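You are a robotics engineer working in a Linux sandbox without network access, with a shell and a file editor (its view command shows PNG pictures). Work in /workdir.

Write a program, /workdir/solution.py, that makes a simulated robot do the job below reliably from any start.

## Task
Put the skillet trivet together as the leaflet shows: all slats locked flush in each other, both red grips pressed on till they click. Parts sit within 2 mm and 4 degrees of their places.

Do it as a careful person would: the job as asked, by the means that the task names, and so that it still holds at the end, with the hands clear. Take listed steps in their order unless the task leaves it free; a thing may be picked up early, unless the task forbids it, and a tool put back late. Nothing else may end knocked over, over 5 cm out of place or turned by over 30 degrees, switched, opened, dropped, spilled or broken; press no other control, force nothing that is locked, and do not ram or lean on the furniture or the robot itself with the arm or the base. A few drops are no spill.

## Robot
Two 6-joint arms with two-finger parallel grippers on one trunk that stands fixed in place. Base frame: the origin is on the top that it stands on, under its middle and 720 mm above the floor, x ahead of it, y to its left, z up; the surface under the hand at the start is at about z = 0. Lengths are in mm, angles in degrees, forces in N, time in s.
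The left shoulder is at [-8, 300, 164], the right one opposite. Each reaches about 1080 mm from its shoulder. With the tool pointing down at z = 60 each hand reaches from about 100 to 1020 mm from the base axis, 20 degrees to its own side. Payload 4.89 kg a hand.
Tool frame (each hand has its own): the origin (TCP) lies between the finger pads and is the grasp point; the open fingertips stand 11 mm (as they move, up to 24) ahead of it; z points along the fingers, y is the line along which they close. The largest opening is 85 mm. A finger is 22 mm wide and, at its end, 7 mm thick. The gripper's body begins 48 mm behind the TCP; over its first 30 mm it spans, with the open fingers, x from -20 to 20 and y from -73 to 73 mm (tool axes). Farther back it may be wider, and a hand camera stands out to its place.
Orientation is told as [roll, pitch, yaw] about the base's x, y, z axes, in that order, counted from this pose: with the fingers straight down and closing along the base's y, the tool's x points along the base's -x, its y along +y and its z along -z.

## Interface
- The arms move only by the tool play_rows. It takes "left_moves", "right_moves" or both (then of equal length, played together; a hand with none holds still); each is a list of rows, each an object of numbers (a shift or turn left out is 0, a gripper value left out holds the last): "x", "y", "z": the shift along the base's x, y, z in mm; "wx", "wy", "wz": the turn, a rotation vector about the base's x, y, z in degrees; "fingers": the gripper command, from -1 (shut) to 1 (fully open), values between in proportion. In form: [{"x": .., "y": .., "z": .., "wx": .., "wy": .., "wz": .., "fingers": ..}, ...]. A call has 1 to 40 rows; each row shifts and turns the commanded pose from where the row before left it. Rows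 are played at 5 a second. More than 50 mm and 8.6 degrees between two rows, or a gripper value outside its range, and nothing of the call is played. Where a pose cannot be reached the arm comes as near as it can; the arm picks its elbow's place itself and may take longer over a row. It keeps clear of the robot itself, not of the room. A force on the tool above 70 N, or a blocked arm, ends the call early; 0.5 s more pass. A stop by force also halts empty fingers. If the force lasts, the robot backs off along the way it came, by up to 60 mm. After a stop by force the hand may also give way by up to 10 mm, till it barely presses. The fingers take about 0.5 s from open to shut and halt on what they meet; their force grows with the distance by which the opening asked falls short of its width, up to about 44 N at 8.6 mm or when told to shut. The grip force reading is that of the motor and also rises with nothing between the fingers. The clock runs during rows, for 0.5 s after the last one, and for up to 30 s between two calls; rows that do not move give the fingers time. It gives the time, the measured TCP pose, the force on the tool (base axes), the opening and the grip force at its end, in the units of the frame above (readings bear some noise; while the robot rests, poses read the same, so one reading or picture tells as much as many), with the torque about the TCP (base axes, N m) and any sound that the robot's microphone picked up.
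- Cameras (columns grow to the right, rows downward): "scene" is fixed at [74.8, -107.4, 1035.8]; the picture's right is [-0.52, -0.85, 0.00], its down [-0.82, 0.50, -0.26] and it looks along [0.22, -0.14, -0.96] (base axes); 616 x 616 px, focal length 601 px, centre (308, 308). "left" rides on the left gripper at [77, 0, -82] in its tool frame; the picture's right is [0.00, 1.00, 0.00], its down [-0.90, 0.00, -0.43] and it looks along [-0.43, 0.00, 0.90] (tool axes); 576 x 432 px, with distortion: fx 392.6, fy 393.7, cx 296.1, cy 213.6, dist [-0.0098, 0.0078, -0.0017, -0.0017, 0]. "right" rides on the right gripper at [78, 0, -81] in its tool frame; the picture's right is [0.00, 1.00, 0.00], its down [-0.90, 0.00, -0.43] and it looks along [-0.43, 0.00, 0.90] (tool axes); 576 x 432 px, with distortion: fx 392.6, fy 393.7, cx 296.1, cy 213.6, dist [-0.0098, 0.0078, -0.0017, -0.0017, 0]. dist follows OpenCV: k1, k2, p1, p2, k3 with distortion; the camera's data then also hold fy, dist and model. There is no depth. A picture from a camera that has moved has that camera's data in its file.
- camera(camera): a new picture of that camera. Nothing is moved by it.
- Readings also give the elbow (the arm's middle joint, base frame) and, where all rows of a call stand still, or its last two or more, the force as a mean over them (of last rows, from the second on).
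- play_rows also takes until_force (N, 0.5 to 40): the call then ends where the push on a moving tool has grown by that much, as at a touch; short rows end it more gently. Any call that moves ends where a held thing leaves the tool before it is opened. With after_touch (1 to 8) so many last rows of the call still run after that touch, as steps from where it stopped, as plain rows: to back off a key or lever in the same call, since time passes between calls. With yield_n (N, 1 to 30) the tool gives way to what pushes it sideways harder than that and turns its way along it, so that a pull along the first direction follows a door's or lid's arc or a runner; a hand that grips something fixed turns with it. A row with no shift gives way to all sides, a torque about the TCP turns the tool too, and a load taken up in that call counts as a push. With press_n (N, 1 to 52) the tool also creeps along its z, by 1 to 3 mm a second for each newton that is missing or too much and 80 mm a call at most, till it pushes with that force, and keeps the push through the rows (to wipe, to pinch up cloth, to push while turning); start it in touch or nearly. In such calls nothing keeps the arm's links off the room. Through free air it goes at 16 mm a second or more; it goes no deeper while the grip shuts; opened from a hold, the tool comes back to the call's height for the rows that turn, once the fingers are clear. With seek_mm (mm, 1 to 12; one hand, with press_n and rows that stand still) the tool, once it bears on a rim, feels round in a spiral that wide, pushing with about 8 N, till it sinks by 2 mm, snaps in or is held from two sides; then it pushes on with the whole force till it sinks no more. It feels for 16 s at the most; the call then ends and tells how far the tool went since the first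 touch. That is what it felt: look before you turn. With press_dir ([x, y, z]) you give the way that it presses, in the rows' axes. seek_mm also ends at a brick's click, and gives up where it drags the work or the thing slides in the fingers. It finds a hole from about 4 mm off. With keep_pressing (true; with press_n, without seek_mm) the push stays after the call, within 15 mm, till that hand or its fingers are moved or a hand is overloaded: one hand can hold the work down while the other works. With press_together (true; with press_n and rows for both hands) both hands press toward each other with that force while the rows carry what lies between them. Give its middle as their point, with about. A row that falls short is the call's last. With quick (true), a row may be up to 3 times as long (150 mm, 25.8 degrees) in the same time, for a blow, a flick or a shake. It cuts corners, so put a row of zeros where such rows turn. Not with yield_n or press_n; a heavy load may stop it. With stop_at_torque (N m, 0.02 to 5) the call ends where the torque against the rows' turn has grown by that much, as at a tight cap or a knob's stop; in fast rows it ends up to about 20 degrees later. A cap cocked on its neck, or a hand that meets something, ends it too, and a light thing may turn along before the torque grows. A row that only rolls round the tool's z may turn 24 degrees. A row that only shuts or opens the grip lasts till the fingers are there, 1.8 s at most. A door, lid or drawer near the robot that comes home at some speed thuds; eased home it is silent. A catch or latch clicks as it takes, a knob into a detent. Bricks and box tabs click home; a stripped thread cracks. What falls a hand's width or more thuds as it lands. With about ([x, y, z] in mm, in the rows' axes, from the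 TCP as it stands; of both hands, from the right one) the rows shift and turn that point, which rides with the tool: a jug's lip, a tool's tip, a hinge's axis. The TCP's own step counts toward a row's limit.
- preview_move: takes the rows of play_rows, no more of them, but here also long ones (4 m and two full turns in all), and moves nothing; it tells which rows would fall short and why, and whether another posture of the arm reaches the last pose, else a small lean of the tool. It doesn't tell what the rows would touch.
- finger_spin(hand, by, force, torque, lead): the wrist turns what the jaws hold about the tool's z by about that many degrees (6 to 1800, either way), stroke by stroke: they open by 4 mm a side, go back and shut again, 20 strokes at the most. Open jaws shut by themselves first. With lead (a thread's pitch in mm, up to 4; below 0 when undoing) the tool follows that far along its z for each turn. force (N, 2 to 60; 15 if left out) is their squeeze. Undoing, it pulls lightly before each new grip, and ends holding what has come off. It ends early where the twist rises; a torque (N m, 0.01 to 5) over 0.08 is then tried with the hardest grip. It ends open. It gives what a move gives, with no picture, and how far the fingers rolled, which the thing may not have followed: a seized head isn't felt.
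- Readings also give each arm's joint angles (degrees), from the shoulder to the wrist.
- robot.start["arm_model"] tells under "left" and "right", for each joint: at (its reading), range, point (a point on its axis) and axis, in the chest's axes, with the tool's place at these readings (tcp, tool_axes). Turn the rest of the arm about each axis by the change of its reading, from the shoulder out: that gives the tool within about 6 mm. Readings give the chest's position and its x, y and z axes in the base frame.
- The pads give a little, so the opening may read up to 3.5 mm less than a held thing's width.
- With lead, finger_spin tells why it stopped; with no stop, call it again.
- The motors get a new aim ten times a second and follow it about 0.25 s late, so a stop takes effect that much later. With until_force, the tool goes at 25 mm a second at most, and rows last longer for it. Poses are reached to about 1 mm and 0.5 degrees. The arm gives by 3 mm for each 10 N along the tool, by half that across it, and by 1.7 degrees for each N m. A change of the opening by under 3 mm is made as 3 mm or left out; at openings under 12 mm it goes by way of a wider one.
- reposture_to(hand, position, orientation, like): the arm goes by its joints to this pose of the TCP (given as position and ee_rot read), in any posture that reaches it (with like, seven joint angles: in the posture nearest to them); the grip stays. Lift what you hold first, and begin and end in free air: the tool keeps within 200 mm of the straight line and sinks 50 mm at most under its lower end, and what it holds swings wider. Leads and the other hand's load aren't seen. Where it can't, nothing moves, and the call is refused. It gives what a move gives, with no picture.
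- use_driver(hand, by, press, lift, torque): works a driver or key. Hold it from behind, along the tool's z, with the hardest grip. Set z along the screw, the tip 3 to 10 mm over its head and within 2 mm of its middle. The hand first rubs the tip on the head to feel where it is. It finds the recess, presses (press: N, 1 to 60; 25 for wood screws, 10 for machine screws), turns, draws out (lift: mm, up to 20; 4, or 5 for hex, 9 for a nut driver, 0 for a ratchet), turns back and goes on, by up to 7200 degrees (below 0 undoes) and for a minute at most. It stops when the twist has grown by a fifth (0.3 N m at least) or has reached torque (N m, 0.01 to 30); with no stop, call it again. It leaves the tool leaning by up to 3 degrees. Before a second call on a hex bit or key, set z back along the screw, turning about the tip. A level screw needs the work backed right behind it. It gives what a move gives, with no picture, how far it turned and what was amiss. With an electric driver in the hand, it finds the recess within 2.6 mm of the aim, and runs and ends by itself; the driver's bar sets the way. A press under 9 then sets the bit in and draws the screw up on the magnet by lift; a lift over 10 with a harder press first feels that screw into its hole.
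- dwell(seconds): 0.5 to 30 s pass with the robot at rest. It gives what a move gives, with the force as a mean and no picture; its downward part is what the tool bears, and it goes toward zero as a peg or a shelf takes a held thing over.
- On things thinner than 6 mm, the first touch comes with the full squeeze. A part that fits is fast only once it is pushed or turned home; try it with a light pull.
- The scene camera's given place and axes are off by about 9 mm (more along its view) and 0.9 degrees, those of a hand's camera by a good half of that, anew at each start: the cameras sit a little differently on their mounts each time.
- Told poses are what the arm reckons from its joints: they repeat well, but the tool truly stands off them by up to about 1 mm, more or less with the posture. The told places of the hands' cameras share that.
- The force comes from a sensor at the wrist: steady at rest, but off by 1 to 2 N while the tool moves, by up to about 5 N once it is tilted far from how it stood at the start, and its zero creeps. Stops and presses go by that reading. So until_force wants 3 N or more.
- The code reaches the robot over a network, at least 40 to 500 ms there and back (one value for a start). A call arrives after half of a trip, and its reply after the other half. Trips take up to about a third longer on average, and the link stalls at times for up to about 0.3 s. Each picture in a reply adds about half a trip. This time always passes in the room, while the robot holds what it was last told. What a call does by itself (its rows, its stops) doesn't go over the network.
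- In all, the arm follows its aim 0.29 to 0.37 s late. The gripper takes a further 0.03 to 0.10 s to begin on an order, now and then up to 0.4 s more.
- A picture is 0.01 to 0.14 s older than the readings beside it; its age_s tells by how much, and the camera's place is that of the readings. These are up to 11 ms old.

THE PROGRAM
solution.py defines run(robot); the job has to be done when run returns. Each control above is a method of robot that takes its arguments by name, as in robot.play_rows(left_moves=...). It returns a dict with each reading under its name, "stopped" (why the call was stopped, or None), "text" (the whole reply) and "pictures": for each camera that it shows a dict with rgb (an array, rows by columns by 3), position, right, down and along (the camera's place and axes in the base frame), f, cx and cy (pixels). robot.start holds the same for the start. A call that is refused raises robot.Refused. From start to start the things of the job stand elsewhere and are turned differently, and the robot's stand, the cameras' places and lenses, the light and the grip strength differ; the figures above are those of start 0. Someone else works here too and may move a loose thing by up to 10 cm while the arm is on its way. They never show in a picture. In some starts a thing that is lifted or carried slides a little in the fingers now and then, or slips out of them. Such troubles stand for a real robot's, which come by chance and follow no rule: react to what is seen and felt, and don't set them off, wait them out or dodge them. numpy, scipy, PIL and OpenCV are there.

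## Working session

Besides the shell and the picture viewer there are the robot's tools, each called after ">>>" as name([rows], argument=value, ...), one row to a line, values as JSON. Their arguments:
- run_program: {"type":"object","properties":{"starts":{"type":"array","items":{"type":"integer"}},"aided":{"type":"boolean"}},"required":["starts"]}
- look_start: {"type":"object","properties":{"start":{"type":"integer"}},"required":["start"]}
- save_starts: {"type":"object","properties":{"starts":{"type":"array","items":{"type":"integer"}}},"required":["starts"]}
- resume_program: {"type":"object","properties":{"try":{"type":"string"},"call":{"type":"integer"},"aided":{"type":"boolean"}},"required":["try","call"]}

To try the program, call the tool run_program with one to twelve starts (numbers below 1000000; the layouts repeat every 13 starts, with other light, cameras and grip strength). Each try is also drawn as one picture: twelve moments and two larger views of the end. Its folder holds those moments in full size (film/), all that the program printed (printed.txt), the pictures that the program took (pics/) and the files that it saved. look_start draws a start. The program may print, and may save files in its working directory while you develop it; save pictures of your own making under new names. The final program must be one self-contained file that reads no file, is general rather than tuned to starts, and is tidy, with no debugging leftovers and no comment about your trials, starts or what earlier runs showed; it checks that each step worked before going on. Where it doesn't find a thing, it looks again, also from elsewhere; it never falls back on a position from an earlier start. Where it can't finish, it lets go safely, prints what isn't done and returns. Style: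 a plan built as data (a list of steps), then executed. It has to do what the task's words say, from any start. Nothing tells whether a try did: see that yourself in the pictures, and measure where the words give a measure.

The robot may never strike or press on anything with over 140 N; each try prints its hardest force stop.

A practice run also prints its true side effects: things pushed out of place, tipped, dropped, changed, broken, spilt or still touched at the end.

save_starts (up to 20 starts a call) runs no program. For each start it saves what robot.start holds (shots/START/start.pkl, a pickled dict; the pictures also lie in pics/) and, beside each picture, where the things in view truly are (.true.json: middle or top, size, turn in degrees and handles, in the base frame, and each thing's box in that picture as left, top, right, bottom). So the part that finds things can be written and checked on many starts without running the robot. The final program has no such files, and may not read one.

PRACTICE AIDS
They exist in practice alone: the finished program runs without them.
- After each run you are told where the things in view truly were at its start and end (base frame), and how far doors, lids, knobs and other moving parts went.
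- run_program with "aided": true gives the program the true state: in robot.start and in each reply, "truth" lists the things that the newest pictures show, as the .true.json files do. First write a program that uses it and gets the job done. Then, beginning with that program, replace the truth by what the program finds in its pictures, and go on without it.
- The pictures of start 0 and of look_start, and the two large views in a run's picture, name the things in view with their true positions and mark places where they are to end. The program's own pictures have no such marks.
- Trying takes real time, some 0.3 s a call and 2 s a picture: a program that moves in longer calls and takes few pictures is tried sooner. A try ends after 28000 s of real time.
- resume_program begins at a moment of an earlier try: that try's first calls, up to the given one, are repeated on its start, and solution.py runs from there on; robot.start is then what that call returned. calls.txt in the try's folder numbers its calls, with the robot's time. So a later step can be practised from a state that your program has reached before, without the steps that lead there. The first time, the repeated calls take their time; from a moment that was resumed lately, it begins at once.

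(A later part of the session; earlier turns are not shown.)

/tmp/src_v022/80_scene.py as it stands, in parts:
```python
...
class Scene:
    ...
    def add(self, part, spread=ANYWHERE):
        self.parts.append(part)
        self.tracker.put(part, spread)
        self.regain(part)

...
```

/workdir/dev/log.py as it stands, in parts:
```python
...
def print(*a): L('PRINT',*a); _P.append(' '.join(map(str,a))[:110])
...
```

```bash
cd /workdir; sed -n '1,41p;59,$p' dev/src/65_find.py; sed -n '61,$p' dev/src/70_track.py
```

```text
# ---------------------------------------------------------------- finding things in a picture

MAP_STEP = 2.0      # mm for each cell of a picture's map
OVERHEAD = 0.3      # seen more from the side than this, a toppled slat looks like an upright one


@dataclass
class Streak:
    """A thin, warm-coloured stretch in a picture: perhaps a part, or some of one."""
    start: np.ndarray
    stop: np.ndarray

    @property
    def length(self):
        return norm(self.stop - self.start)

    def points(self, across=0.0):
        aside = np.cross(UP, unit(self.stop - self.start))
        return np.linspace(self.start, self.stop, 12) + across * aside

    def guessed_whole(self, view):
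        """Points along all that the streak may be, where the view cuts it off."""
        way, spare = unit(self.stop - self.start), np.clip(LONG_PALE.size[0] - self.length, 15, 120)
        return np.linspace(*(end + out * (15 if view.shows((end + 12 * out)[None])[0] else spare)
                             for end, out in ((self.start, -way), (self.stop, way))), 12)


def sideways(view, line):
    """How far to the side of a level line of points the camera stands, as the sine of its angle."""
    return unit(view.eye - line.mean(0)) @ unit(np.cross(UP, line[-1] - line[0]))


def colour_at(view, points):
    """The colour class of the part that these points lie on, or None."""
    pixels = view.project(points[view.shows(points)])
    if len(pixels) < 2 or np.median(sample(view.warmth, pixels)) < 0.3:
        return None
    yellow = np.median(sample(view.yellow, pixels))
    return "red" if yellow < -0.13 else "dark" if yellow < 0.068 else "pale"


    return ripple > 0.012 if notches_up(thing.kind, thing.roll) else ripple < 0.025


def shows_holes(view, grip):
    """Whether the grip turns its two holes up."""
    around = np.radians(np.arange(0, 360, 45))
    ring = np.c_[np.cos(around), np.sin(around), 0 * around]
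    holes = [[place(grip.pose, (way * PEG_SIDE, 0, grip.half[2]) + radius * ring) for radius in (1.5, 6.5)]
             for way in (-1, 1)]
    shades = [np.median(sample(view.channels[RED], view.project(hole)), axis=1)
              for hole in np.array(holes) if view.shows(hole).all()]
    return bool(shades) and all(inner < 0.75 * outer for inner, outer in shades)


def longest_run(points):
    """The best straight, unbroken band among points (n, 2): its two ends, and the points that are left."""
    angles = np.radians(np.arange(0, 180, 1.5))
    offsets = (points - points.mean(0)) @ np.array([-np.sin(angles), np.cos(angles)])
    bins = np.rint((offsets - offsets.min()) / MAP_STEP).astype(int)
    counts = np.array([np.bincount(column, minlength=bins.max() + 1) for column in bins.T], float)
    counts = ndimage.gaussian_filter1d(counts, 3.0, axis=1, mode="constant")
    angle, offset = np.unravel_index(counts.argmax(), counts.shape)
    aside = np.abs(bins[:, angle] - offset) * MAP_STEP
    along = points @ [np.cos(angles[angle]), np.sin(angles[angle])]
    order = np.sort(along[aside < 9])
    run = max(np.split(order, np.flatnonzero(np.diff(order) > 15) + 1), key=len)
    taken = (aside < 17) & (along >= run[0] - 3) & (along <= run[-1] + 3)
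    middle = points[taken].mean(0)
    way = np.linalg.svd(points[taken] - middle, full_matrices=False)[2][0]
    extent = (points[taken] - middle) @ way
    return middle + way * extent.min(), middle + way * extent.max(), points[~taken]


def find_streaks(view, height, known):
    """The streaks at about that height which the known things don't account for."""
    free = view.clear.copy()
    for thing in known:
        for block in thing.blocks():
            view.paint(free, block.corners(2.0), 0)
    free *= view.channels[WARM] > 18
    (warmth, free), origin = view.from_above([view.warmth * view.clear, free], height, MAP_STEP)
    thin = cv2.morphologyEx(warmth, cv2.MORPH_TOPHAT, cv2.getStructuringElement(cv2.MORPH_ELLIPSE, (23, 23)))
    mask = ndimage.binary_opening((thin > 0.2) & (warmth > 0.35) & (free > 0.5), np.ones((3, 3)))
    labels, count = ndimage.label(mask)
    streaks = []
    for label in range(1, count + 1):
        points = origin + MAP_STEP * np.argwhere(labels == label)
        for _ in range(6):
            if len(points) < 40:
                break
            start, stop, points = longest_run(points)
            streaks.append(Streak(np.r_[start, height], np.r_[stop, height]))
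    return [streak for streak in streaks if streak.length > 28]


def on_table(view, streak):
    """Whether the table shows beside the streak."""
    beside = [np.max([sample(view.table, view.project(streak.points(way * across))) for across in (12, 18, 24, 32)],
                     axis=0).mean() for way in (-1, 1)]
    return max(beside) > 0.5


def identify(view, streak, others, spread):
    """The best fit of a part that lies flat along the streak, or None. One end may be hidden if it is long."""
    way = unit(streak.stop - streak.start)
    shown = view.shows(np.array([streak.start - 7 * way, streak.stop + 7 * way]))
    if shown.sum() < (1 if streak.length > SHORT_PALE.size[0] + 12 else 2):
        return None
    yaw = np.degrees(np.arctan2(way[1], way[0]))
    fits = []
    overhead = abs(sideways(view, streak.points())) < OVERHEAD
    toppled = [(ON_SIDE, 0), (ON_SIDE, 180), (UPSIDE_DOWN, 0)] if overhead else []
    for roll, flip in [(UPRIGHT, 0)] + toppled:
        for kind in PART_KINDS:
            excess = streak.length - kind.size[0]
            if not (-22 if shown.all() else -55) < excess < (40 if shown.all() else 15) or (kind == GRIP and roll):
                continue
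            half = half_size(kind, roll)
            middle = (streak.start + streak.stop) / 2 + (int(shown[1]) - int(shown[0])) * excess / 2 * way
            middle += (view.eye - middle) * (2 * half[2] - middle[2]) / (view.eye[2] - middle[2])
            thing = Thing(kind, level_pose(*middle[:2], half[2], yaw + flip), roll)
            if (colour_of(view, thing) == "red") != (kind == GRIP):
                continue
            result = fit(view, thing, np.r_[8, 8, spread, 4], others,
                         reach=(8 + abs(excess) / 2, 12, 2.5 * spread[0], 300 / kind.size[0] + 1))
            sized = shown.all() or view.shows(result.thing.top()).mean() * kind.size[0] > SHORT_PALE.size[0] + 20
            if (result.good and result.in_view > 0.6 and result.ends_found >= shown.sum() and not result.ends_missing
                    and sized and result.support > (0.8 if roll else 0.7) and looks_right(view, result.thing)):
                fits.append(result)
    return max(fits, key=lambda result: result.evidence, default=None)


def find_plate(view, plate, others, spread):
    """Looks for the plate's round rim anywhere in the view, then for its tabs."""
    (table, clear), origin = view.from_above([view.table, view.clear], PLATE_TOP, MAP_STEP)
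    slope = np.stack(np.gradient(cv2.GaussianBlur(table, (0, 0), 2.5)), -1)
    border = (table > 0.5) & ~ndimage.binary_erosion(table > 0.5) & ndimage.binary_erosion(clear > 0.5, iterations=5)
    radius = PLATE_RADIUS / MAP_STEP
    pad = int(radius) + 1
    centres = np.rint(np.argwhere(border) - radius * unit(slope[border])).astype(int) + pad
    votes = np.zeros(np.add(table.shape, 2 * pad), np.float32)
    np.add.at(votes, tuple(centres.T), 1)
    votes = cv2.GaussianBlur(votes, (0, 0), 2.5)
    middle = origin + MAP_STEP * (np.array(np.unravel_index(votes.argmax(), votes.shape)) - pad)

    angles = np.radians(np.arange(360))
    ring = np.stack([np.c_[middle + r * np.c_[np.cos(angles), np.sin(angles)], 0 * angles + PLATE_TOP]
                     for r in (140, 146, 152)])
    covered = (view.shows(ring) * (1 - 2 * sample(view.table, view.project(ring)))).mean(0)
    tabs = ndimage.uniform_filter1d(covered, 37, mode="wrap").reshape(2, 180).sum(0)
    yaw = heading(plate.pose) + wrapped(tabs.argmax() - heading(plate.pose), 180)
    result = fit(view, plate.at(level_pose(*middle, PLATE_TOP / 2, yaw)), np.r_[6, 6, spread, 5], others,
                 reach=(8, 8, 2.5 * spread[0], 7))
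    dark = np.median(sample(view.table, view.project(result.thing.top()))) < 0.5
    whole = result.in_view > 0.35 and result.ends_found and not result.ends_missing
    return result if result.good and whole and dark else None

        def twist(values):
            camera = view.told @ twist_pose(values[:6])
            return pose_twist(front @ inverse(camera) @ self.pose_for(thing, values[6:]) @ flip)

        values = np.r_[self.state[mount] + self.state[self.VIEW], self.state[cells]]
        now = twist(values)
        local = np.array([twist(values + 0.01 * axis) - now for axis in np.eye(9)]).T / 0.01
        slopes = np.zeros((6, len(self.state)))
        slopes[:, mount], slopes[:, self.VIEW], slopes[:, cells] = local[:, :6], local[:, :6], local[:, 6:]
        return now, slopes

    def predict(self, view, thing):
        """The thing as the view should show it, and the standard error of that."""
        twist, slopes = self.expected(view, thing, thing.pose)
        spread = np.sqrt(np.diag(slopes @ self.covariance @ slopes.T) + MODEL_SPREAD ** 2)
        return thing.at(thing.pose @ twist_pose(twist)), spread

    def innovation(self, view, thing, result):
        twist, slopes = self.expected(view, thing, result.thing.pose)
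        rows, model = result.rows @ slopes, result.rows * MODEL_SPREAD
        return result.misfit - result.rows @ twist, rows, rows @ self.covariance @ rows.T + model @ model.T + np.eye(6)

    def surprise(self, view, thing, result):
        misfit, _, covariance = self.innovation(view, thing, result)
        return misfit @ np.linalg.solve(covariance, misfit)

    def update(self, view, thing, result):
        """Takes a fit in; a thing that isn't where it should be counts as moved."""
        if self.surprise(view, thing, result) > SURPRISE:
            self.put(thing)
            if self.surprise(view, thing, result) > SURPRISE:
                return
        misfit, rows, covariance = self.innovation(view, thing, result)
        gain = np.linalg.solve(covariance, rows @ self.covariance).T
        self.state += gain @ misfit
        self.covariance -= gain @ covariance @ gain.T
        self.covariance = (self.covariance + self.covariance.T) / 2
        for other, cells in self.cells.items():
            other.pose = self.pose_for(other, self.state[cells])
```

```bash
cd /workdir; rm -rf /tmp/src_v023; cp -r dev/src /tmp/src_v023; cp solution.py /tmp/solution_v023.py; ls runs | sed 's/.*start//' | sort -n | uniq | tr '\n' ' '; ls shots | tr '\n' ' '
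```

```text
0 1 2 3 4 5 6 7 8 9 10 11 12 13 14 15 16 17 18 19 20 21 22 23 25 26 28 30 31 32 33 34 35 36 37 38 40 42 43 45 46 47 48 49 50 52 53 54 57 58 60 61 62 63 65 71 0 1 10 11 12 2 3 4 5 6 7 8 9 
```

>>> run_program(starts=[100,101,102,103,104,105,106,107,108,109,110,112])

```text
start 100: the program ran to its end; ended at 1105 s after 718 calls; force stops 0; side effects: none; picture: runs/023_start100/film.png
truly, at the start (base frame, mm): trivet plate middle [271.0, -359.0, 10.0], turned -90.0 degrees; short pale slat middle [201.0, -66.0, 11.0], turned -91.0 degrees; short dark slat middle [-24.0, -608.0, 11.0], turned 60.0 degrees; long pale slat middle [225.0, -658.0, 11.0], turned -92.0 degrees; long dark slat middle [147.0, -69.0, 11.0], turned -90.0 degrees; long pale slat middle [12.0, -212.0, 11.0], turned 93.0 degrees; long dark slat middle [167.0, -641.0, 11.0], turned -87.0 degrees; long pale slat middle [324.0, -641.0, 11.0], turned -93.0 degrees; long dark slat middle [110.0, -88.0, 11.0], turned 89.0 degrees; long pale slat middle [403.0, -3.0, 11.0], turned -174.0 degrees; long dark slat middle [383.0, -658.0, 11.0], turned -93.0 degrees; short pale slat middle [274.0, -618.0, 11.0], turned -101.0 degrees; short dark slat middle [263.0, -15.0, 11.0], turned -80.0 degrees; trivet grip middle [329.0, -108.0, 10.0], turned 170.0 degrees; trivet grip middle [501.0, -607.0, 10.0], turned 32.0 degrees; pillar middle [377.0, 120.0, 75.0], turned -90.0 degrees
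truly, at the end (base frame, mm): trivet plate middle [271.0, -359.0, 10.0], turned -90.0 degrees; short pale slat middle [186.0, -358.0, 19.0], turned 90.0 degrees; short dark slat middle [270.0, -444.0, 19.0], turned 180.0 degrees; long pale slat middle [322.0, -359.0, 19.0], turned -90.0 degrees; long dark slat middle [271.0, -342.0, 19.0], turned 179.0 degrees; long pale slat middle [254.0, -359.0, 19.0], turned 90.0 degrees; long dark slat middle [270.0, -410.0, 19.0], turned 0.0 degrees; long pale slat middle [288.0, -359.0, 19.0], turned -90.0 degrees; long dark slat middle [271.0, -376.0, 19.0], turned 0.0 degrees; long pale slat middle [220.0, -359.0, 19.0], turned -91.0 degrees; long dark slat middle [271.0, -308.0, 19.0], turned 0.0 degrees; short pale slat middle [356.0, -360.0, 19.0], turned -90.0 degrees; short dark slat middle [271.0, -274.0, 19.0], turned 180.0 degrees; trivet grip middle [272.0, -216.0, 18.0], turned 90.0 degrees; trivet grip middle [270.0, -502.0, 18.0], turned 90.0 degrees; pillar middle [377.0, 240.0, 75.0], turned -90.0 degrees
seat part 2, a long pale slat: the long pale slat didn't go into its slot
seat part 5, a short pale slat: the slot is out of this arm's reach
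seat part 12, a short dark slat: the short dark slat slipped out of the right hand
The trivet is put together.

start 101: the program ran to its end; ended at 1622 s after 896 calls; force stops 0; side effects: none; picture: runs/023_start101/film.png
truly, at the start (base frame, mm): trivet plate middle [342.0, -112.0, 10.0], turned -92.0 degrees; short pale slat middle [261.0, 206.0, 11.0], turned 56.0 degrees; short dark slat middle [344.0, -421.0, 11.0], turned -92.0 degrees; long pale slat middle [44.0, -207.0, 11.0], turned 50.0 degrees; long dark slat middle [57.0, 185.0, 11.0], turned -80.0 degrees; long pale slat middle [334.0, 229.0, 11.0], turned -92.0 degrees; long dark slat middle [259.0, -400.0, 11.0], turned -99.0 degrees; long pale slat middle [391.0, -413.0, 11.0], turned -97.0 degrees; long dark slat middle [369.0, 184.0, 11.0], turned -90.0 degrees; long pale slat middle [406.0, 204.0, 11.0], turned -87.0 degrees; long dark slat middle [528.0, -333.0, 11.0], turned 159.0 degrees; short pale slat middle [199.0, -445.0, 11.0], turned -90.0 degrees; short dark slat middle [540.0, 193.0, 11.0], turned 7.0 degrees; trivet grip middle [540.0, 277.0, 10.0], turned 21.0 degrees; trivet grip middle [546.0, -418.0, 10.0], turned 69.0 degrees; leaflet middle [603.0, -60.0, 133.0], turned -90.0 degrees
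truly, at the end (base frame, mm): trivet plate middle [342.0, -112.0, 10.0], turned -92.0 degrees; short pale slat middle [257.0, -110.0, 19.0], turned 88.0 degrees; short dark slat middle [340.0, -197.0, 19.0], turned -2.0 degrees; long pale slat middle [291.0, -111.0, 19.0], turned 88.0 degrees; long dark slat middle [343.0, -95.0, 19.0], turned 178.0 degrees; long pale slat middle [325.0, -112.0, 19.0], turned -92.0 degrees; long dark slat middle [344.0, -61.0, 19.0], turned -2.0 degrees; long pale slat middle [359.0, -113.0, 19.0], turned -92.0 degrees; long dark slat middle [341.0, -163.0, 19.0], turned -2.0 degrees; long pale slat middle [393.0, -114.0, 19.0], turned -92.0 degrees; long dark slat middle [342.0, -129.0, 19.0], turned 178.0 degrees; short pale slat middle [427.0, -115.0, 19.0], turned -92.0 degrees; short dark slat middle [344.0, -27.0, 19.0], turned -2.0 degrees; trivet grip middle [338.0, -255.0, 18.0], turned 88.0 degrees; trivet grip middle [347.0, 31.0, 18.0], turned 88.0 degrees; leaflet middle [603.0, -60.0, 133.0], turned -90.0 degrees
seat part 5, a short pale slat: the short pale slat slipped out of the right hand
seat part 7, a long dark slat: the long dark slat isn't where it lay
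seat part 8, a long dark slat: the long dark slat slipped out of the right hand
seat part 9, a long dark slat: the long dark slat slipped out of the left hand
seat part 10, a long dark slat: the right hand didn't get hold of the long dark slat
The trivet is put together.

start 102: the program ran to its end; ended at 980 s after 583 calls; force stops 0; side effects: none; picture: runs/023_start102/film.png
truly, at the start (base frame, mm): trivet plate middle [333.0, -120.0, 10.0], turned -88.0 degrees; short pale slat middle [139.0, 193.0, 11.0], turned -54.0 degrees; short dark slat middle [517.0, -431.0, 11.0], turned -97.0 degrees; long pale slat middle [337.0, -406.0, 11.0], turned 88.0 degrees; long dark slat middle [229.0, 171.0, 11.0], turned -86.0 degrees; long pale slat middle [325.0, 172.0, 11.0], turned -95.0 degrees; long dark slat middle [266.0, -420.0, 11.0], turned -100.0 degrees; long pale slat middle [370.0, -425.0, 11.0], turned -90.0 degrees; long dark slat middle [372.0, 217.0, 11.0], turned -89.0 degrees; long pale slat middle [411.0, 193.0, 11.0], turned -87.0 degrees; long dark slat middle [439.0, -423.0, 11.0], turned -86.0 degrees; short dark slat middle [272.0, 218.0, 11.0], turned -89.0 degrees; trivet grip middle [450.0, 137.0, 10.0], turned -2.0 degrees; trivet grip middle [134.0, -219.0, 10.0], turned -45.0 degrees; leaflet middle [585.0, -88.0, 133.0], turned -90.0 degrees
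truly, at the end (base frame, mm): trivet plate middle [333.0, -120.0, 10.0], turned -88.0 degrees; short pale slat middle [248.0, -123.0, 19.0], turned 92.0 degrees; short dark slat middle [336.0, -205.0, 19.0], turned -178.0 degrees; long pale slat middle [350.0, -119.0, 19.0], turned 92.0 degrees; long dark slat middle [331.0, -69.0, 19.0], turned -178.0 degrees; long pale slat middle [282.0, -122.0, 19.0], turned -88.0 degrees; long dark slat middle [335.0, -171.0, 19.0], turned 2.0 degrees; long pale slat middle [384.0, -118.0, 19.0], turned -88.0 degrees; long dark slat middle [332.0, -103.0, 19.0], turned -178.0 degrees; long pale slat middle [316.0, -121.0, 19.0], turned -88.0 degrees; long dark slat middle [334.0, -137.0, 19.0], turned 2.0 degrees; short pale slat middle [418.0, -117.0, 19.0], turned 92.0 degrees; short dark slat middle [330.0, -35.0, 19.0], turned -178.0 degrees; trivet grip middle [328.0, 23.0, 18.0], turned -88.0 degrees; trivet grip middle [339.0, -263.0, 18.0], turned -88.0 degrees; leaflet middle [585.0, -88.0, 133.0], turned -90.0 degrees
The trivet is put together.

start 103: the program ran to its end; ended at 1018 s after 685 calls; force stops 0; side effects: none; picture: runs/023_start103/film.png
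truly, at the start (base frame, mm): trivet plate middle [327.0, -109.0, 10.0], turned -87.0 degrees; short pale slat middle [242.0, 157.0, 11.0], turned -112.0 degrees; short dark slat middle [325.0, -410.0, 11.0], turned -91.0 degrees; long pale slat middle [280.0, -410.0, 11.0], turned -92.0 degrees; long dark slat middle [173.0, 186.0, 11.0], turned -93.0 degrees; long pale slat middle [116.0, 25.0, 11.0], turned 96.0 degrees; long dark slat middle [86.0, -246.0, 11.0], turned 109.0 degrees; long pale slat middle [384.0, -406.0, 11.0], turned -90.0 degrees; long dark slat middle [369.0, 184.0, 11.0], turned -90.0 degrees; long pale slat middle [578.0, 217.0, 11.0], turned 175.0 degrees; long dark slat middle [415.0, -433.0, 11.0], turned -89.0 degrees; short pale slat middle [205.0, -377.0, 11.0], turned -99.0 degrees; short dark slat middle [328.0, 223.0, 11.0], turned 98.0 degrees; trivet grip middle [449.0, 119.0, 10.0], turned -138.0 degrees; trivet grip middle [551.0, -375.0, 10.0], turned -115.0 degrees; leaflet middle [617.0, -47.0, 133.0], turned -94.0 degrees
truly, at the end (base frame, mm): trivet plate middle [329.0, -109.0, 10.0], turned -86.0 degrees; short pale slat middle [244.0, -114.0, 19.0], turned -86.0 degrees; short dark slat middle [334.0, -193.0, 19.0], turned 4.0 degrees; long pale slat middle [311.0, -110.0, 19.0], turned -86.0 degrees; long dark slat middle [330.0, -126.0, 19.0], turned -176.0 degrees; long pale slat middle [277.0, -112.0, 19.0], turned 94.0 degrees; long dark slat middle [332.0, -160.0, 19.0], turned 4.0 degrees; long pale slat middle [379.0, -105.0, 19.0], turned -86.0 degrees; long dark slat middle [325.0, -58.0, 19.0], turned 4.0 degrees; long pale slat middle [345.0, -108.0, 19.0], turned 94.0 degrees; long dark slat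 middle [327.0, -92.0, 19.0], turned 4.0 degrees; short pale slat middle [413.0, -104.0, 19.0], turned -86.0 degrees; short dark slat middle [323.0, -24.0, 19.0], turned 4.0 degrees; trivet grip middle [319.0, 34.0, 18.0], turned -86.0 degrees; trivet grip middle [338.0, -252.0, 18.0], turned 94.0 degrees; leaflet middle [617.0, -47.0, 133.0], turned -94.0 degrees
seat part 7, a long dark slat: the long dark slat slipped out of the right hand
seat part 9, a long dark slat: the long dark slat slipped out of the left hand
The trivet is put together.

start 104: the program ran to its end; ended at 1085 s after 595 calls; force stops 0; side effects: none; picture: runs/023_start104/film.png
truly, at the start (base frame, mm): trivet plate middle [311.0, -295.0, 10.0], turned 11.0 degrees; short pale slat middle [154.0, 16.0, 11.0], turned -87.0 degrees; short dark slat middle [326.0, -604.0, 11.0], turned -90.0 degrees; long pale slat middle [280.0, -599.0, 11.0], turned -84.0 degrees; long dark slat middle [78.0, -157.0, 11.0], turned -100.0 degrees; long pale slat middle [325.0, -3.0, 11.0], turned -89.0 degrees; long dark slat middle [221.0, -625.0, 11.0], turned -83.0 degrees; long pale slat middle [362.0, -584.0, 11.0], turned -86.0 degrees; long dark slat middle [363.0, 2.0, 11.0], turned -91.0 degrees; long pale slat middle [414.0, -13.0, 11.0], turned -84.0 degrees; long dark slat middle [400.0, -609.0, 11.0], turned -90.0 degrees; short pale slat middle [69.0, -560.0, 11.0], turned -3.0 degrees; short dark slat middle [243.0, -15.0, 11.0], turned -105.0 degrees; trivet grip middle [559.0, 16.0, 10.0], turned 114.0 degrees; trivet grip middle [510.0, -589.0, 10.0], turned 180.0 degrees; pillar middle [427.0, 170.0, 75.0], turned -90.0 degrees
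truly, at the end (base frame, mm): trivet plate middle [329.0, -269.0, 10.0], turned 29.0 degrees; short pale slat middle [370.0, -343.0, 19.0], turned -151.0 degrees; short dark slat middle [403.0, -227.0, 19.0], turned -61.0 degrees; long pale slat middle [321.0, -254.0, 19.0], turned 29.0 degrees; long dark slat middle [344.0, -261.0, 19.0], turned -61.0 degrees; long pale slat middle [353.0, -313.0, 19.0], turned -151.0 degrees; long dark slat middle [373.0, -244.0, 19.0], turned -61.0 degrees; long pale slat middle [304.0, -224.0, 19.0], turned -151.0 degrees; long dark slat middle [284.0, -294.0, 19.0], turned 119.0 degrees; long pale slat middle [337.0, -284.0, 19.0], turned 29.0 degrees; long dark slat middle [314.0, -277.0, 19.0], turned -61.0 degrees; short pale slat middle [287.0, -195.0, 19.0], turned -151.0 degrees; short dark slat middle [254.0, -310.0, 19.0], turned -61.0 degrees; trivet grip middle [203.0, -338.0, 18.0], turned 29.0 degrees; trivet grip middle [454.0, -200.0, 18.0], turned -152.0 degrees; pillar middle [427.0, 170.0, 75.0], turned -90.0 degrees
seat part 13, a red grip: stopped in row 18 (right hand): the held thing left the tool; the commanded pose is now the measured one
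seat part 13, a red grip: the plate isn't where it lay
The trivet is put together.

start 105: the program ran to its end; ended at 828 s after 515 calls; force stops 0; side effects: none; picture: runs/023_start105/film.png
truly, at the start (base frame, mm): trivet plate middle [303.0, -297.0, 10.0], turned -89.0 degrees; short pale slat middle [154.0, -27.0, 11.0], turned 86.0 degrees; short dark slat middle [313.0, -549.0, 11.0], turned -86.0 degrees; long pale slat middle [274.0, -583.0, 11.0], turned 91.0 degrees; long dark slat middle [197.0, -16.0, 11.0], turned -90.0 degrees; long pale slat middle [281.0, -6.0, 11.0], turned 122.0 degrees; long dark slat middle [236.0, -597.0, 11.0], turned -89.0 degrees; long pale slat middle [357.0, -611.0, 11.0], turned -90.0 degrees; long dark slat middle [369.0, -16.0, 11.0], turned -90.0 degrees; long pale slat middle [68.0, -167.0, 11.0], turned 61.0 degrees; long dark slat middle [391.0, -578.0, 11.0], turned -87.0 degrees; short pale slat middle [102.0, -629.0, 11.0], turned 157.0 degrees; short dark slat middle [440.0, 38.0, 11.0], turned -86.0 degrees; trivet grip middle [534.0, 28.0, 10.0], turned 50.0 degrees; trivet grip middle [491.0, -651.0, 10.0], turned 140.0 degrees; pillar middle [427.0, 170.0, 75.0], turned -90.0 degrees
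truly, at the end (base frame, mm): trivet plate middle [303.0, -297.0, 10.0], turned -89.0 degrees; short pale slat middle [218.0, -298.0, 19.0], turned 91.0 degrees; short dark slat middle [301.0, -212.0, 19.0], turned 1.0 degrees; long pale slat middle [319.0, -297.0, 19.0], turned 91.0 degrees; long dark slat middle [302.0, -246.0, 19.0], turned -179.0 degrees; long pale slat middle [251.0, -298.0, 19.0], turned 91.0 degrees; long dark slat middle [303.0, -348.0, 19.0], turned 1.0 degrees; long pale slat middle [285.0, -297.0, 19.0], turned -89.0 degrees; long dark slat middle [302.0, -280.0, 19.0], turned -179.0 degrees; long pale slat middle [353.0, -296.0, 19.0], turned 91.0 degrees; long dark slat middle [303.0, -314.0, 19.0], turned 1.0 degrees; short pale slat middle [388.0, -296.0, 19.0], turned -89.0 degrees; short dark slat middle [303.0, -382.0, 19.0], turned 1.0 degrees; trivet grip middle [305.0, -440.0, 18.0], turned -89.0 degrees; trivet grip middle [300.0, -154.0, 18.0], turned -89.0 degrees; leaflet middle [565.0, -278.0, 133.0], turned -89.0 degrees
The trivet is put together.

start 106: the program ran to its end; ended at 1197 s after 801 calls; force stops 0; side effects: none; picture: runs/023_start106/film.png
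truly, at the start (base frame, mm): trivet plate middle [332.0, -107.0, 10.0], turned -93.0 degrees; short pale slat middle [230.0, 196.0, 11.0], turned -84.0 degrees; short dark slat middle [321.0, -450.0, 11.0], turned -89.0 degrees; long pale slat middle [274.0, -419.0, 11.0], turned -93.0 degrees; long dark slat middle [184.0, 183.0, 11.0], turned -87.0 degrees; long pale slat middle [90.0, 87.0, 11.0], turned -93.0 degrees; long pale slat middle [369.0, -418.0, 11.0], turned -86.0 degrees; long dark slat middle [345.0, 182.0, 11.0], turned -73.0 degrees; long pale slat middle [412.0, 184.0, 11.0], turned -90.0 degrees; long dark slat middle [429.0, -394.0, 11.0], turned -84.0 degrees; short pale slat middle [58.0, -123.0, 11.0], turned -16.0 degrees; short dark slat middle [271.0, 202.0, 11.0], turned -86.0 degrees; trivet grip middle [512.0, 232.0, 10.0], turned 57.0 degrees; trivet grip middle [522.0, -419.0, 10.0], turned 59.0 degrees; leaflet middle [608.0, -103.0, 133.0], turned -95.0 degrees; pillar middle [427.0, 370.0, 75.0], turned -90.0 degrees
truly, at the end (base frame, mm): trivet plate middle [332.0, -107.0, 10.0], turned -93.0 degrees; short pale slat middle [417.0, -112.0, 19.0], turned -93.0 degrees; short dark slat middle [336.0, -23.0, 19.0], turned -3.0 degrees; long pale slat middle [349.0, -108.0, 19.0], turned -93.0 degrees; long dark slat middle [333.0, -91.0, 19.0], turned -3.0 degrees; long pale slat middle [315.0, -107.0, 19.0], turned -93.0 degrees; long dark slat middle [335.0, -56.0, 19.0], turned 177.0 degrees; long pale slat middle [281.0, -105.0, 19.0], turned -93.0 degrees; long dark slat middle [331.0, -124.0, 19.0], turned -3.0 degrees; long pale slat middle [383.0, -110.0, 19.0], turned -93.0 degrees; long dark slat middle [329.0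, -158.0, 19.0], turned -3.0 degrees; short pale slat middle [247.0, -103.0, 19.0], turned 87.0 degrees; short dark slat middle [328.0, -193.0, 19.0], turned 177.0 degrees; trivet grip middle [324.0, -250.0, 18.0], turned 87.0 degrees; trivet grip middle [340.0, 36.0, 18.0], turned 87.0 degrees; pillar middle [427.0, 370.0, 75.0], turned -90.0 degrees
seat part 1, a long pale slat: the long pale slat isn't where it lay
seat part 10, a long dark slat: the long dark slat slipped out of the left hand
seat part 10, a long dark slat: the fingers met something beside the long dark slat
seat part 10, a long dark slat: the fingers met something beside the long dark slat
seat part 10, a long dark slat: the fingers didn't get hold of the long dark slat
seat part 10, a long dark slat: stopped in row 3 (left hand): the held thing left the tool; the commanded pose is now the measured one
seat part 10, a long dark slat: the long dark slat slipped out of the left hand
The trivet is put together.

start 107: the program ran to its end; ended at 1050 s after 636 calls; force stops 0; side effects: none; picture: runs/023_start107/film.png
truly, at the start (base frame, mm): trivet plate middle [317.0, -310.0, 10.0], turned -90.0 degrees; short pale slat middle [110.0, -30.0, 11.0], turned -76.0 degrees; short dark slat middle [144.0, -550.0, 11.0], turned -107.0 degrees; long pale slat middle [283.0, -604.0, 11.0], turned -90.0 degrees; long dark slat middle [226.0, -19.0, 11.0], turned -93.0 degrees; long pale slat middle [326.0, -16.0, 11.0], turned -90.0 degrees; long dark slat middle [240.0, -604.0, 11.0], turned -90.0 degrees; long pale slat middle [488.0, -626.0, 11.0], turned -64.0 degrees; long dark slat middle [101.0, -228.0, 11.0], turned -97.0 degrees; long pale slat middle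 [460.0, 4.0, 11.0], turned -168.0 degrees; long dark slat middle [391.0, -595.0, 11.0], turned -98.0 degrees; short pale slat middle [90.0, -673.0, 11.0], turned 176.0 degrees; short dark slat middle [187.0, -1.0, 11.0], turned -87.0 degrees; trivet grip middle [432.0, -85.0, 10.0], turned -1.0 degrees; trivet grip middle [325.0, -583.0, 10.0], turned 164.0 degrees; pillar middle [427.0, 170.0, 75.0], turned -90.0 degrees
truly, at the end (base frame, mm): trivet plate middle [317.0, -310.0, 10.0], turned -90.0 degrees; short pale slat middle [232.0, -310.0, 19.0], turned -90.0 degrees; short dark slat middle [317.0, -225.0, 19.0], turned 0.0 degrees; long pale slat middle [266.0, -310.0, 19.0], turned -90.0 degrees; long dark slat middle [317.0, -361.0, 19.0], turned -180.0 degrees; long pale slat middle [368.0, -310.0, 19.0], turned -90.0 degrees; long dark slat middle [317.0, -293.0, 19.0], turned 0.0 degrees; long pale slat middle [300.0, -310.0, 19.0], turned -90.0 degrees; long dark slat middle [317.0, -259.0, 19.0], turned -180.0 degrees; long pale slat middle [334.0, -310.0, 19.0], turned 90.0 degrees; long dark slat middle [317.0, -327.0, 19.0], turned 0.0 degrees; short pale slat middle [402.0, -310.0, 19.0], turned -90.0 degrees; short dark slat middle [317.0, -395.0, 19.0], turned -180.0 degrees; trivet grip middle [317.0, -167.0, 18.0], turned -90.0 degrees; trivet grip middle [317.0, -453.0, 18.0], turned -90.0 degrees; pillar middle [427.0, 170.0, 75.0], turned -90.0 degrees
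The trivet is put together.

start 108: the program ran to its end; ended at 1079 s after 709 calls; force stops 0; side effects: none; picture: runs/023_start108/film.png
truly, at the start (base frame, mm): trivet plate middle [267.0, -60.0, 10.0], turned -90.0 degrees; short pale slat middle [151.0, 193.0, 11.0], turned -66.0 degrees; short dark slat middle [272.0, -317.0, 11.0], turned -91.0 degrees; long pale slat middle [227.0, -343.0, 11.0], turned -85.0 degrees; long dark slat middle [29.0, 190.0, 11.0], turned 129.0 degrees; long pale slat middle [286.0, 271.0, 11.0], turned -87.0 degrees; long dark slat middle [190.0, -354.0, 11.0], turned -90.0 degrees; long pale slat middle [319.0, -358.0, 11.0], turned -93.0 degrees; long dark slat middle [319.0, 234.0, 11.0], turned -90.0 degrees; long pale slat middle [362.0, 234.0, 11.0], turned -90.0 degrees; long dark slat middle [363.0, -372.0, 11.0], turned -93.0 degrees; short pale slat middle [52.0, -170.0, 11.0], turned 28.0 degrees; short dark slat middle [231.0, 281.0, 11.0], turned -85.0 degrees; trivet grip middle [493.0, 292.0, 10.0], turned 26.0 degrees; trivet grip middle [450.0, -322.0, 10.0], turned 156.0 degrees; leaflet middle [559.0, -6.0, 133.0], turned -90.0 degrees
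truly, at the end (base frame, mm): trivet plate middle [267.0, -60.0, 10.0], turned -90.0 degrees; short pale slat middle [352.0, -60.0, 19.0], turned -90.0 degrees; short dark slat middle [267.0, 25.0, 19.0], turned 0.0 degrees; long pale slat middle [318.0, -60.0, 19.0], turned -90.0 degrees; long dark slat middle [267.0, -111.0, 19.0], turned 180.0 degrees; long pale slat middle [284.0, -60.0, 19.0], turned -90.0 degrees; long dark slat middle [267.0, -77.0, 19.0], turned 0.0 degrees; long pale slat middle [250.0, -60.0, 19.0], turned -90.0 degrees; long dark slat middle [267.0, -9.0, 19.0], turned 180.0 degrees; long pale slat middle [216.0, -60.0, 19.0], turned -90.0 degrees; long dark slat middle [266.0, -43.0, 19.0], turned 0.0 degrees; short pale slat middle [182.0, -60.0, 19.0], turned 90.0 degrees; short dark slat middle [267.0, -145.0, 19.0], turned 0.0 degrees; trivet grip middle [267.0, -203.0, 18.0], turned -90.0 degrees; trivet grip middle [267.0, 83.0, 18.0], turned -90.0 degrees; leaflet middle [559.0, -6.0, 133.0], turned -90.0 degrees
seat part 9, a long dark slat: the long dark slat slipped out of the right hand
seat part 14, a red grip: the red grip slipped out of the left hand
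seat part 14, a red grip: the red grip slipped out of the left hand
The trivet is put together.

start 109: the program ran to its end; ended at 800 s after 503 calls; force stops 0; side effects: none; picture: runs/023_start109/film.png
truly, at the start (base frame, mm): trivet plate middle [346.0, -309.0, 10.0], turned -93.0 degrees; short pale slat middle [274.0, 30.0, 11.0], turned -100.0 degrees; short dark slat middle [103.0, -601.0, 11.0], turned -137.0 degrees; long pale slat middle [306.0, -614.0, 11.0], turned -87.0 degrees; long dark slat middle [192.0, 3.0, 11.0], turned -97.0 degrees; long pale slat middle [327.0, -22.0, 11.0], turned -86.0 degrees; long dark slat middle [234.0, -632.0, 11.0], turned -93.0 degrees; long pale slat middle [369.0, -604.0, 11.0], turned -90.0 degrees; long dark slat middle [377.0, 8.0, 11.0], turned -94.0 degrees; long pale slat middle [412.0, -16.0, 11.0], turned -90.0 degrees; long dark slat middle [512.0, -650.0, 11.0], turned -159.0 degrees; short pale slat middle [190.0, -583.0, 11.0], turned -93.0 degrees; short dark slat middle [33.0, -197.0, 11.0], turned 85.0 degrees; trivet grip middle [483.0, 75.0, 10.0], turned -15.0 degrees; trivet grip middle [435.0, -555.0, 10.0], turned 109.0 degrees; pillar middle [427.0, 170.0, 75.0], turned -90.0 degrees
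truly, at the end (base frame, mm): trivet plate middle [346.0, -309.0, 10.0], turned -93.0 degrees; short pale slat middle [431.0, -314.0, 19.0], turned -93.0 degrees; short dark slat middle [351.0, -225.0, 19.0], turned -3.0 degrees; long pale slat middle [329.0, -309.0, 19.0], turned -93.0 degrees; long dark slat middle [347.0, -292.0, 19.0], turned 177.0 degrees; long pale slat middle [397.0, -312.0, 19.0], turned -93.0 degrees; long dark slat middle [349.0, -258.0, 19.0], turned -3.0 degrees; long pale slat middle [295.0, -307.0, 19.0], turned -93.0 degrees; long dark slat middle [343.0, -360.0, 19.0], turned -3.0 degrees; long pale slat middle [363.0, -311.0, 19.0], turned -93.0 degrees; long dark slat middle [345.0, -326.0, 19.0], turned 177.0 degrees; short pale slat middle [261.0, -305.0, 19.0], turned 87.0 degrees; short dark slat middle [341.0, -394.0, 19.0], turned -3.0 degrees; trivet grip middle [354.0, -167.0, 18.0], turned -93.0 degrees; trivet grip middle [338.0, -452.0, 18.0], turned 87.0 degrees; pillar middle [427.0, 170.0, 75.0], turned -90.0 degrees
The trivet is put together.

start 110: the program ran to its end; ended at 832 s after 535 calls; force stops 0; side effects: none; picture: runs/023_start110/film.png
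truly, at the start (base frame, mm): trivet plate middle [317.0, -310.0, 10.0], turned -90.0 degrees; short pale slat middle [96.0, -200.0, 11.0], turned 111.0 degrees; long pale slat middle [250.0, -613.0, 11.0], turned -76.0 degrees; long dark slat middle [188.0, 92.0, 11.0], turned 179.0 degrees; long pale slat middle [324.0, -1.0, 11.0], turned -86.0 degrees; long dark slat middle [335.0, -635.0, 11.0], turned -88.0 degrees; long pale slat middle [387.0, -591.0, 11.0], turned -87.0 degrees; long dark slat middle [373.0, -15.0, 11.0], turned -89.0 degrees; long pale slat middle [412.0, -4.0, 11.0], turned -92.0 degrees; long dark slat middle [525.0, -589.0, 11.0], turned -170.0 degrees; short dark slat middle [245.0, -32.0, 11.0], turned -106.0 degrees; trivet grip middle [486.0, -133.0, 10.0], turned -1.0 degrees; trivet grip middle [534.0, -515.0, 10.0], turned 129.0 degrees; leaflet middle [613.0, -249.0, 133.0], turned -90.0 degrees; pillar middle [427.0, 170.0, 75.0], turned -90.0 degrees; wing nut middle [272.0, 143.0, 10.0], turned -20.0 degrees
truly, at the end (base frame, mm): trivet plate middle [317.0, -310.0, 10.0], turned -90.0 degrees; short pale slat middle [232.0, -310.0, 19.0], turned 90.0 degrees; short dark slat middle [317.0, -395.0, 19.0], turned -180.0 degrees; long pale slat middle [368.0, -310.0, 19.0], turned 90.0 degrees; long dark slat middle [317.0, -361.0, 19.0], turned -180.0 degrees; long pale slat middle [266.0, -310.0, 19.0], turned 90.0 degrees; long dark slat middle [317.0, -327.0, 19.0], turned 0.0 degrees; long pale slat middle [334.0, -310.0, 19.0], turned -90.0 degrees; long dark slat middle [317.0, -259.0, 19.0], turned 180.0 degrees; long pale slat middle [300.0, -310.0, 19.0], turned 90.0 degrees; long dark slat middle [317.0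, -293.0, 19.0], turned 180.0 degrees; short pale slat middle [402.0, -310.0, 19.0], turned 90.0 degrees; short dark slat middle [316.0, -225.0, 19.0], turned -180.0 degrees; trivet grip middle [317.0, -453.0, 18.0], turned -90.0 degrees; trivet grip middle [317.0, -167.0, 18.0], turned -90.0 degrees; pillar middle [427.0, 170.0, 75.0], turned -90.0 degrees
The trivet is put together.

start 112: the program ran to its end; ended at 1019 s after 678 calls; force stops 0; side effects: none; picture: runs/023_start112/film.png
truly, at the start (base frame, mm): trivet plate middle [287.0, -320.0, 10.0], turned -1.0 degrees; short pale slat middle [230.0, 0.0, 11.0], turned -97.0 degrees; short dark slat middle [317.0, -551.0, 11.0], turned -84.0 degrees; long pale slat middle [270.0, -611.0, 11.0], turned -91.0 degrees; long dark slat middle [185.0, -32.0, 11.0], turned -92.0 degrees; long pale slat middle [302.0, -47.0, 11.0], turned -106.0 degrees; long dark slat middle [240.0, -604.0, 11.0], turned -90.0 degrees; long pale slat middle [379.0, -611.0, 11.0], turned -81.0 degrees; long dark slat middle [381.0, -66.0, 11.0], turned -93.0 degrees; long pale slat middle [532.0, 12.0, 11.0], turned 8.0 degrees; long dark slat middle [552.0, -532.0, 11.0], turned -22.0 degrees; short dark slat middle [96.0, 51.0, 11.0], turned -64.0 degrees; trivet grip middle [445.0, -74.0, 10.0], turned 6.0 degrees; trivet grip middle [551.0, -607.0, 10.0], turned -96.0 degrees; leaflet middle [600.0, -259.0, 133.0], turned -90.0 degrees; pillar middle [427.0, 170.0, 75.0], turned -90.0 degrees
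truly, at the end (base frame, mm): trivet plate middle [296.0, -328.0, 10.0], turned -7.0 degrees; short pale slat middle [286.0, -412.0, 19.0], turned 173.0 degrees; short dark slat middle [212.0, -318.0, 19.0], turned -97.0 degrees; long pale slat middle [298.0, -311.0, 19.0], turned -7.0 degrees; long dark slat middle [279.0, -326.0, 19.0], turned 83.0 degrees; long pale slat middle [290.0, -378.0, 19.0], turned 173.0 degrees; long dark slat middle [313.0, -330.0, 19.0], turned 83.0 degrees; long pale slat middle [294.0, -345.0, 19.0], turned -7.0 degrees; long dark slat middle [246.0, -321.0, 19.0], turned 83.0 degrees; long pale slat middle [302.0, -277.0, 19.0], turned 173.0 degrees; long dark slat middle [347.0, -334.0, 19.0], turned -97.0 degrees; short pale slat middle [307.0, -243.0, 19.0], turned 173.0 degrees; short dark slat middle [380.0, -339.0, 19.0], turned 83.0 degrees; trivet grip middle [154.0, -310.0, 18.0], turned -7.0 degrees; trivet grip middle [438.0, -345.0, 18.0], turned -7.0 degrees; pillar middle [427.0, 170.0, 75.0], turned -90.0 degrees
seat part 6, a short pale slat: the short pale slat slipped out of the right hand
seat part 12, a short dark slat: the short dark slat slipped out of the right hand
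The trivet is put together.
```

```bash
cd /workdir; cat > dev/verify.py <<'E'
import numpy as np,sys
# line: start ; plate x y yaw ; then 14 x (x y z yaw)
slots=[(0,y,0,19) for y in(-85,-51,-17,17,51,85)]+[(x,0,90,19) for x in(-85,-51,-17,17,51,85)]+[(x,0,0,18) for x in(-143,143)]
for l in sys.stdin:
    if not l.strip(): continue
    v=list(map(float,l.split())); n,p,q=int(v[0]),v[1:4],np.array(v[4:]).reshape(-1,4); assert len(q)==14,(n,len(q))
    best=None
    for d in np.arange(-.5,.51,.1):      # the told turn is rounded to a degree
        a=np.radians(p[2]+d); R=np.array([[np.cos(a),np.sin(a)],[-np.sin(a),np.cos(a)]]); own=(q[:,:2]-p[:2])@R.T
        E=[];used=set()
        for o,r in zip(own,q):
            k=min(range(14),key=lambda k:np.hypot(*(o-slots[k][:2]))+abs((r[3]-p[2]-slots[k][2]+90)%180-90)); used.add(k)
            E.append((np.hypot(*(o-slots[k][:2])),abs(r[2]-slots[k][3]),abs((r[3]-p[2]-slots[k][2]+90)%180-90)))
        m=np.max(E,0)
        if best is None or m[0]<best[0][0]: best=(m,len(used))
    print(n,'slots',best[1],'worst xy %.1f z %.0f turn %.0f'%tuple(best[0]))
E
python3 dev/verify.py <<'E'
100 271 -359 -90 186 -358 19 90 270 -444 19 180 322 -359 19 -90 271 -342 19 179 254 -359 19 90 270 -410 19 0 288 -359 19 -90 271 -376 19 0 220 -359 19 -91 271 -308 19 0 356 -360 19 -90 271 -274 19 180 272 -216 18 90 270 -502 18 90
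101 342 -112 -92 257 -110 19 88 340 -197 19 -2 291 -111 19 88 343 -95 19 178 325 -112 19 -92 344 -61 19 -2 359 -113 19 -92 341 -163 19 -2 393 -114 19 -92 342 -129 19 178 427 -115 19 -92 344 -27 19 -2 338 -255 18 88 347 31 18 88
102 333 -120 -88 248 -123 19 92 336 -205 19 -178 350 -119 19 92 331 -69 19 -178 282 -122 19 -88 335 -171 19 2 384 -118 19 -88 332 -103 19 -178 316 -121 19 -88 334 -137 19 2 418 -117 19 92 330 -35 19 -178 328 23 18 -88 339 -263 18 -88
103 329 -109 -86 244 -114 19 -86 334 -193 19 4 311 -110 19 -86 330 -126 19 -176 277 -112 19 94 332 -160 19 4 379 -105 19 -86 325 -58 19 4 345 -108 19 94 327 -92 19 4 413 -104 19 -86 323 -24 19 4 319 34 18 -86 338 -252 18 94
104 329 -269 29 370 -343 19 -151 403 -227 19 -61 321 -254 19 29 344 -261 19 -61 353 -313 19 -151 373 -244 19 -61 304 -224 19 -151 284 -294 19 119 337 -284 19 29 314 -277 19 -61 287 -195 19 -151 254 -310 19 -61 203 -338 18 29 454 -200 18 -152
105 303 -297 -89 218 -298 19 91 301 -212 19 1 319 -297 19 91 302 -246 19 -179 251 -298 19 91 303 -348 19 1 285 -297 19 -89 302 -280 19 -179 353 -296 19 91 303 -314 19 1 388 -296 19 -89 303 -382 19 1 305 -440 18 -89 300 -154 18 -89
106 332 -107 -93 417 -112 19 -93 336 -23 19 -3 349 -108 19 -93 333 -91 19 -3 315 -107 19 -93 335 -56 19 177 281 -105 19 -93 331 -124 19 -3 383 -110 19 -93 329 -158 19 -3 247 -103 19 87 328 -193 19 177 324 -250 18 87 340 36 18 87
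107 317 -310 -90 232 -310 19 -90 317 -225 19 0 266 -310 19 -90 317 -361 19 -180 368 -310 19 -90 317 -293 19 0 300 -310 19 -90 317 -259 19 -180 334 -310 19 90 317 -327 19 0 402 -310 19 -90 317 -395 19 -180 317 -167 18 -90 317 -453 18 -90
108 267 -60 -90 352 -60 19 -90 267 25 19 0 318 -60 19 -90 267 -111 19 180 284 -60 19 -90 267 -77 19 0 250 -60 19 -90 267 -9 19 180 216 -60 19 -90 266 -43 19 0 182 -60 19 90 267 -145 19 0 267 -203 18 -90 267 83 18 -90
109 346 -309 -93 431 -314 19 -93 351 -225 19 -3 329 -309 19 -93 347 -292 19 177 397 -312 19 -93 349 -258 19 -3 295 -307 19 -93 343 -360 19 -3 363 -311 19 -93 345 -326 19 177 261 -305 19 87 341 -394 19 -3 354 -167 18 -93 338 -452 18 87
110 317 -310 -90 232 -310 19 90 317 -395 19 -180 368 -310 19 90 317 -361 19 -180 266 -310 19 90 317 -327 19 0 334 -310 19 -90 317 -259 19 180 300 -310 19 90 317 -293 19 180 402 -310 19 90 316 -225 19 -180 317 -453 18 -90 317 -167 18 -90
112 296 -328 -7 286 -412 19 173 212 -318 19 -97 298 -311 19 -7 279 -326 19 83 290 -378 19 173 313 -330 19 83 294 -345 19 -7 246 -321 19 83 302 -277 19 173 347 -334 19 -97 307 -243 19 173 380 -339 19 83 154 -310 18 -7 438 -345 18 -7
E
ls runs/023_start104 runs/023_start104/film; ls runs/023_start104/pics | tail -50 | grep png | tr '\n' ' '; grep -n camera runs/023_start104/calls.txt | tail -26 | cut -d: -f2 | cut -d' ' -f1,2 | tr '\n' ';'; grep -A40 "TUGS" runs/022_start65/log.txt | grep -m1 -B9 -A9 "until_force': 35" | cut -c1-170 | grep -v "parts \|park\|route"
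```

```text
100 slots 14 worst xy 0.6 z 0 turn 1
101 slots 14 worst xy 0.7 z 0 turn 0
102 slots 14 worst xy 0.5 z 0 turn 0
103 slots 14 worst xy 1.1 z 0 turn 0
104 slots 14 worst xy 1.0 z 0 turn 1
105 slots 14 worst xy 1.2 z 0 turn 0
106 slots 14 worst xy 1.1 z 0 turn 0
107 slots 14 worst xy 0.0 z 0 turn 0
108 slots 14 worst xy 0.9 z 0 turn 0
109 slots 14 worst xy 1.0 z 0 turn 0
110 slots 14 worst xy 0.7 z 0 turn 0
112 slots 14 worst xy 0.9 z 0 turn 0
runs/023_start104:
calls.txt
film
film.png
pics
printed.txt
solution.py

runs/023_start104/film:
00_0s.png
01_46s.png
02_83s.png
03_120s.png
04_172s.png
05_249s.png
06_356s.png
07_492s.png
08_680s.png
09_820s.png
10_960s.png
11_1085s.png
366_left.png 376_right.png 385_right.png 404_right.png 411_left.png 422_left.png 439_left.png 448_right.png 457_right.png 474_right.png 481_left.png 490_left.png 510_left.png 522_right.png 529_right.png 548_right.png 553_right.png 569_right.png 578_right.png 585_left.png 599_left.png 621_right.png 630_right.png 644_right.png 647_right.png 302 553.8;321 592.7;331 606.2;339 619.5;357 651.1;364 664.0;374 684.2;390 743.3;399 756.6;408 771.7;424 798.8;431 811.1;439 823.8;459 857.0;470 872.7;477 884.4;495 914.3;500 926.9;516 958.3;524 969.2;531 978.6;545 1000.3;566 1036.5;575 1051.1;588 1076.2;591 1080.7;[491|730] TUGS 40 [('right', -40, 'p(302.6,-303.9,4.0)@6.7'), ('right', -36, 'p(327.6,-279.6,4.0)@19.9')] 4.3s
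[492|737]   r 3  [341.9, -284.9, 229.3] [-0.3, 12.0, -101.7] F [0.6, -0.3, 0.0] gap 71.1  
[494|741]   r 17  [451.8, -268.0, 80.7] [-0.1, 0.2, 11.0] F [1.1, 0.6, 0.1] gap 71.1  
[496|741] SHOT 66 right [451.8, -268.0, 80.7, -0.1, 0.2, 11.0]
[496|741]    plate 0.20 0.99 p(311.4,-295.4,4.0)@11.2 err[0.4, -0.4, 0.2] known [-2.06 -3.27  0.83 -0.08  0.3  -0.17] 0.15
[497|744]   r 11 {'until_force': 8} [451.7, -268.0, 29.6] [-0.1, 0.2, 11.0] F [1.0, 0.0, -0.1] gap 71.1  
[498|746]   r 3  [451.6, -267.4, 29.9] [0.1, -0.1, 11.0] F [3.2, 0.8, 0.0] gap 56.1  
[499|748]   r 11 {'until_force': 35} [443.2, -296.1, 30.9] [0.3, -0.5, 11.1] F [8.6, 9.3, -0.3] gap 55.5  
[500|750]   r 3  [443.4, -293.6, 30.9] [-0.4, 0.2, 11.5] F [-1.1, -10.6, 1.2] gap 55.5  
[501|752]   r 3  [443.5, -293.6, 30.8] [-0.4, 0.2, 11.6] F [0.5, 0.1, -0.6] gap 71.1  
[502|753]   r 3  [443.1, -290.2, 79.8] [0.0, 0.1, 11.1] F [0.6, -0.5, -1.2] gap 71.1  
[504|757]   r 13  [263.2, -272.4, 179.2] [0.1, 23.9, 82.2] F [1.6, 0.8, -1.5] gap 71.1  
[505|757] SHOT 67 right [263.2, -272.4, 179.2, 0.1, 23.9, 82.2]
[505|757]    plate 0.63 1.00 p(303.3,-305.2,4.0)@4.8 err[0.3, -0.2, -0.2] known [-2.04 -3.25  0.83 -0.08  0.3  -0.17] 0.15
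[506|759]   l 3  [528.5, 149.7, 380.8] [-0.1, 0.1, -164.0] F [-0.3, 0.1, 0.8] gap 36.0  
[508|762]   r 7  [210.6, -160.3, 381.1] [-0.1, 0.1, 106.0] F [1.1, 0.2, -0.5] gap 71.1  
```

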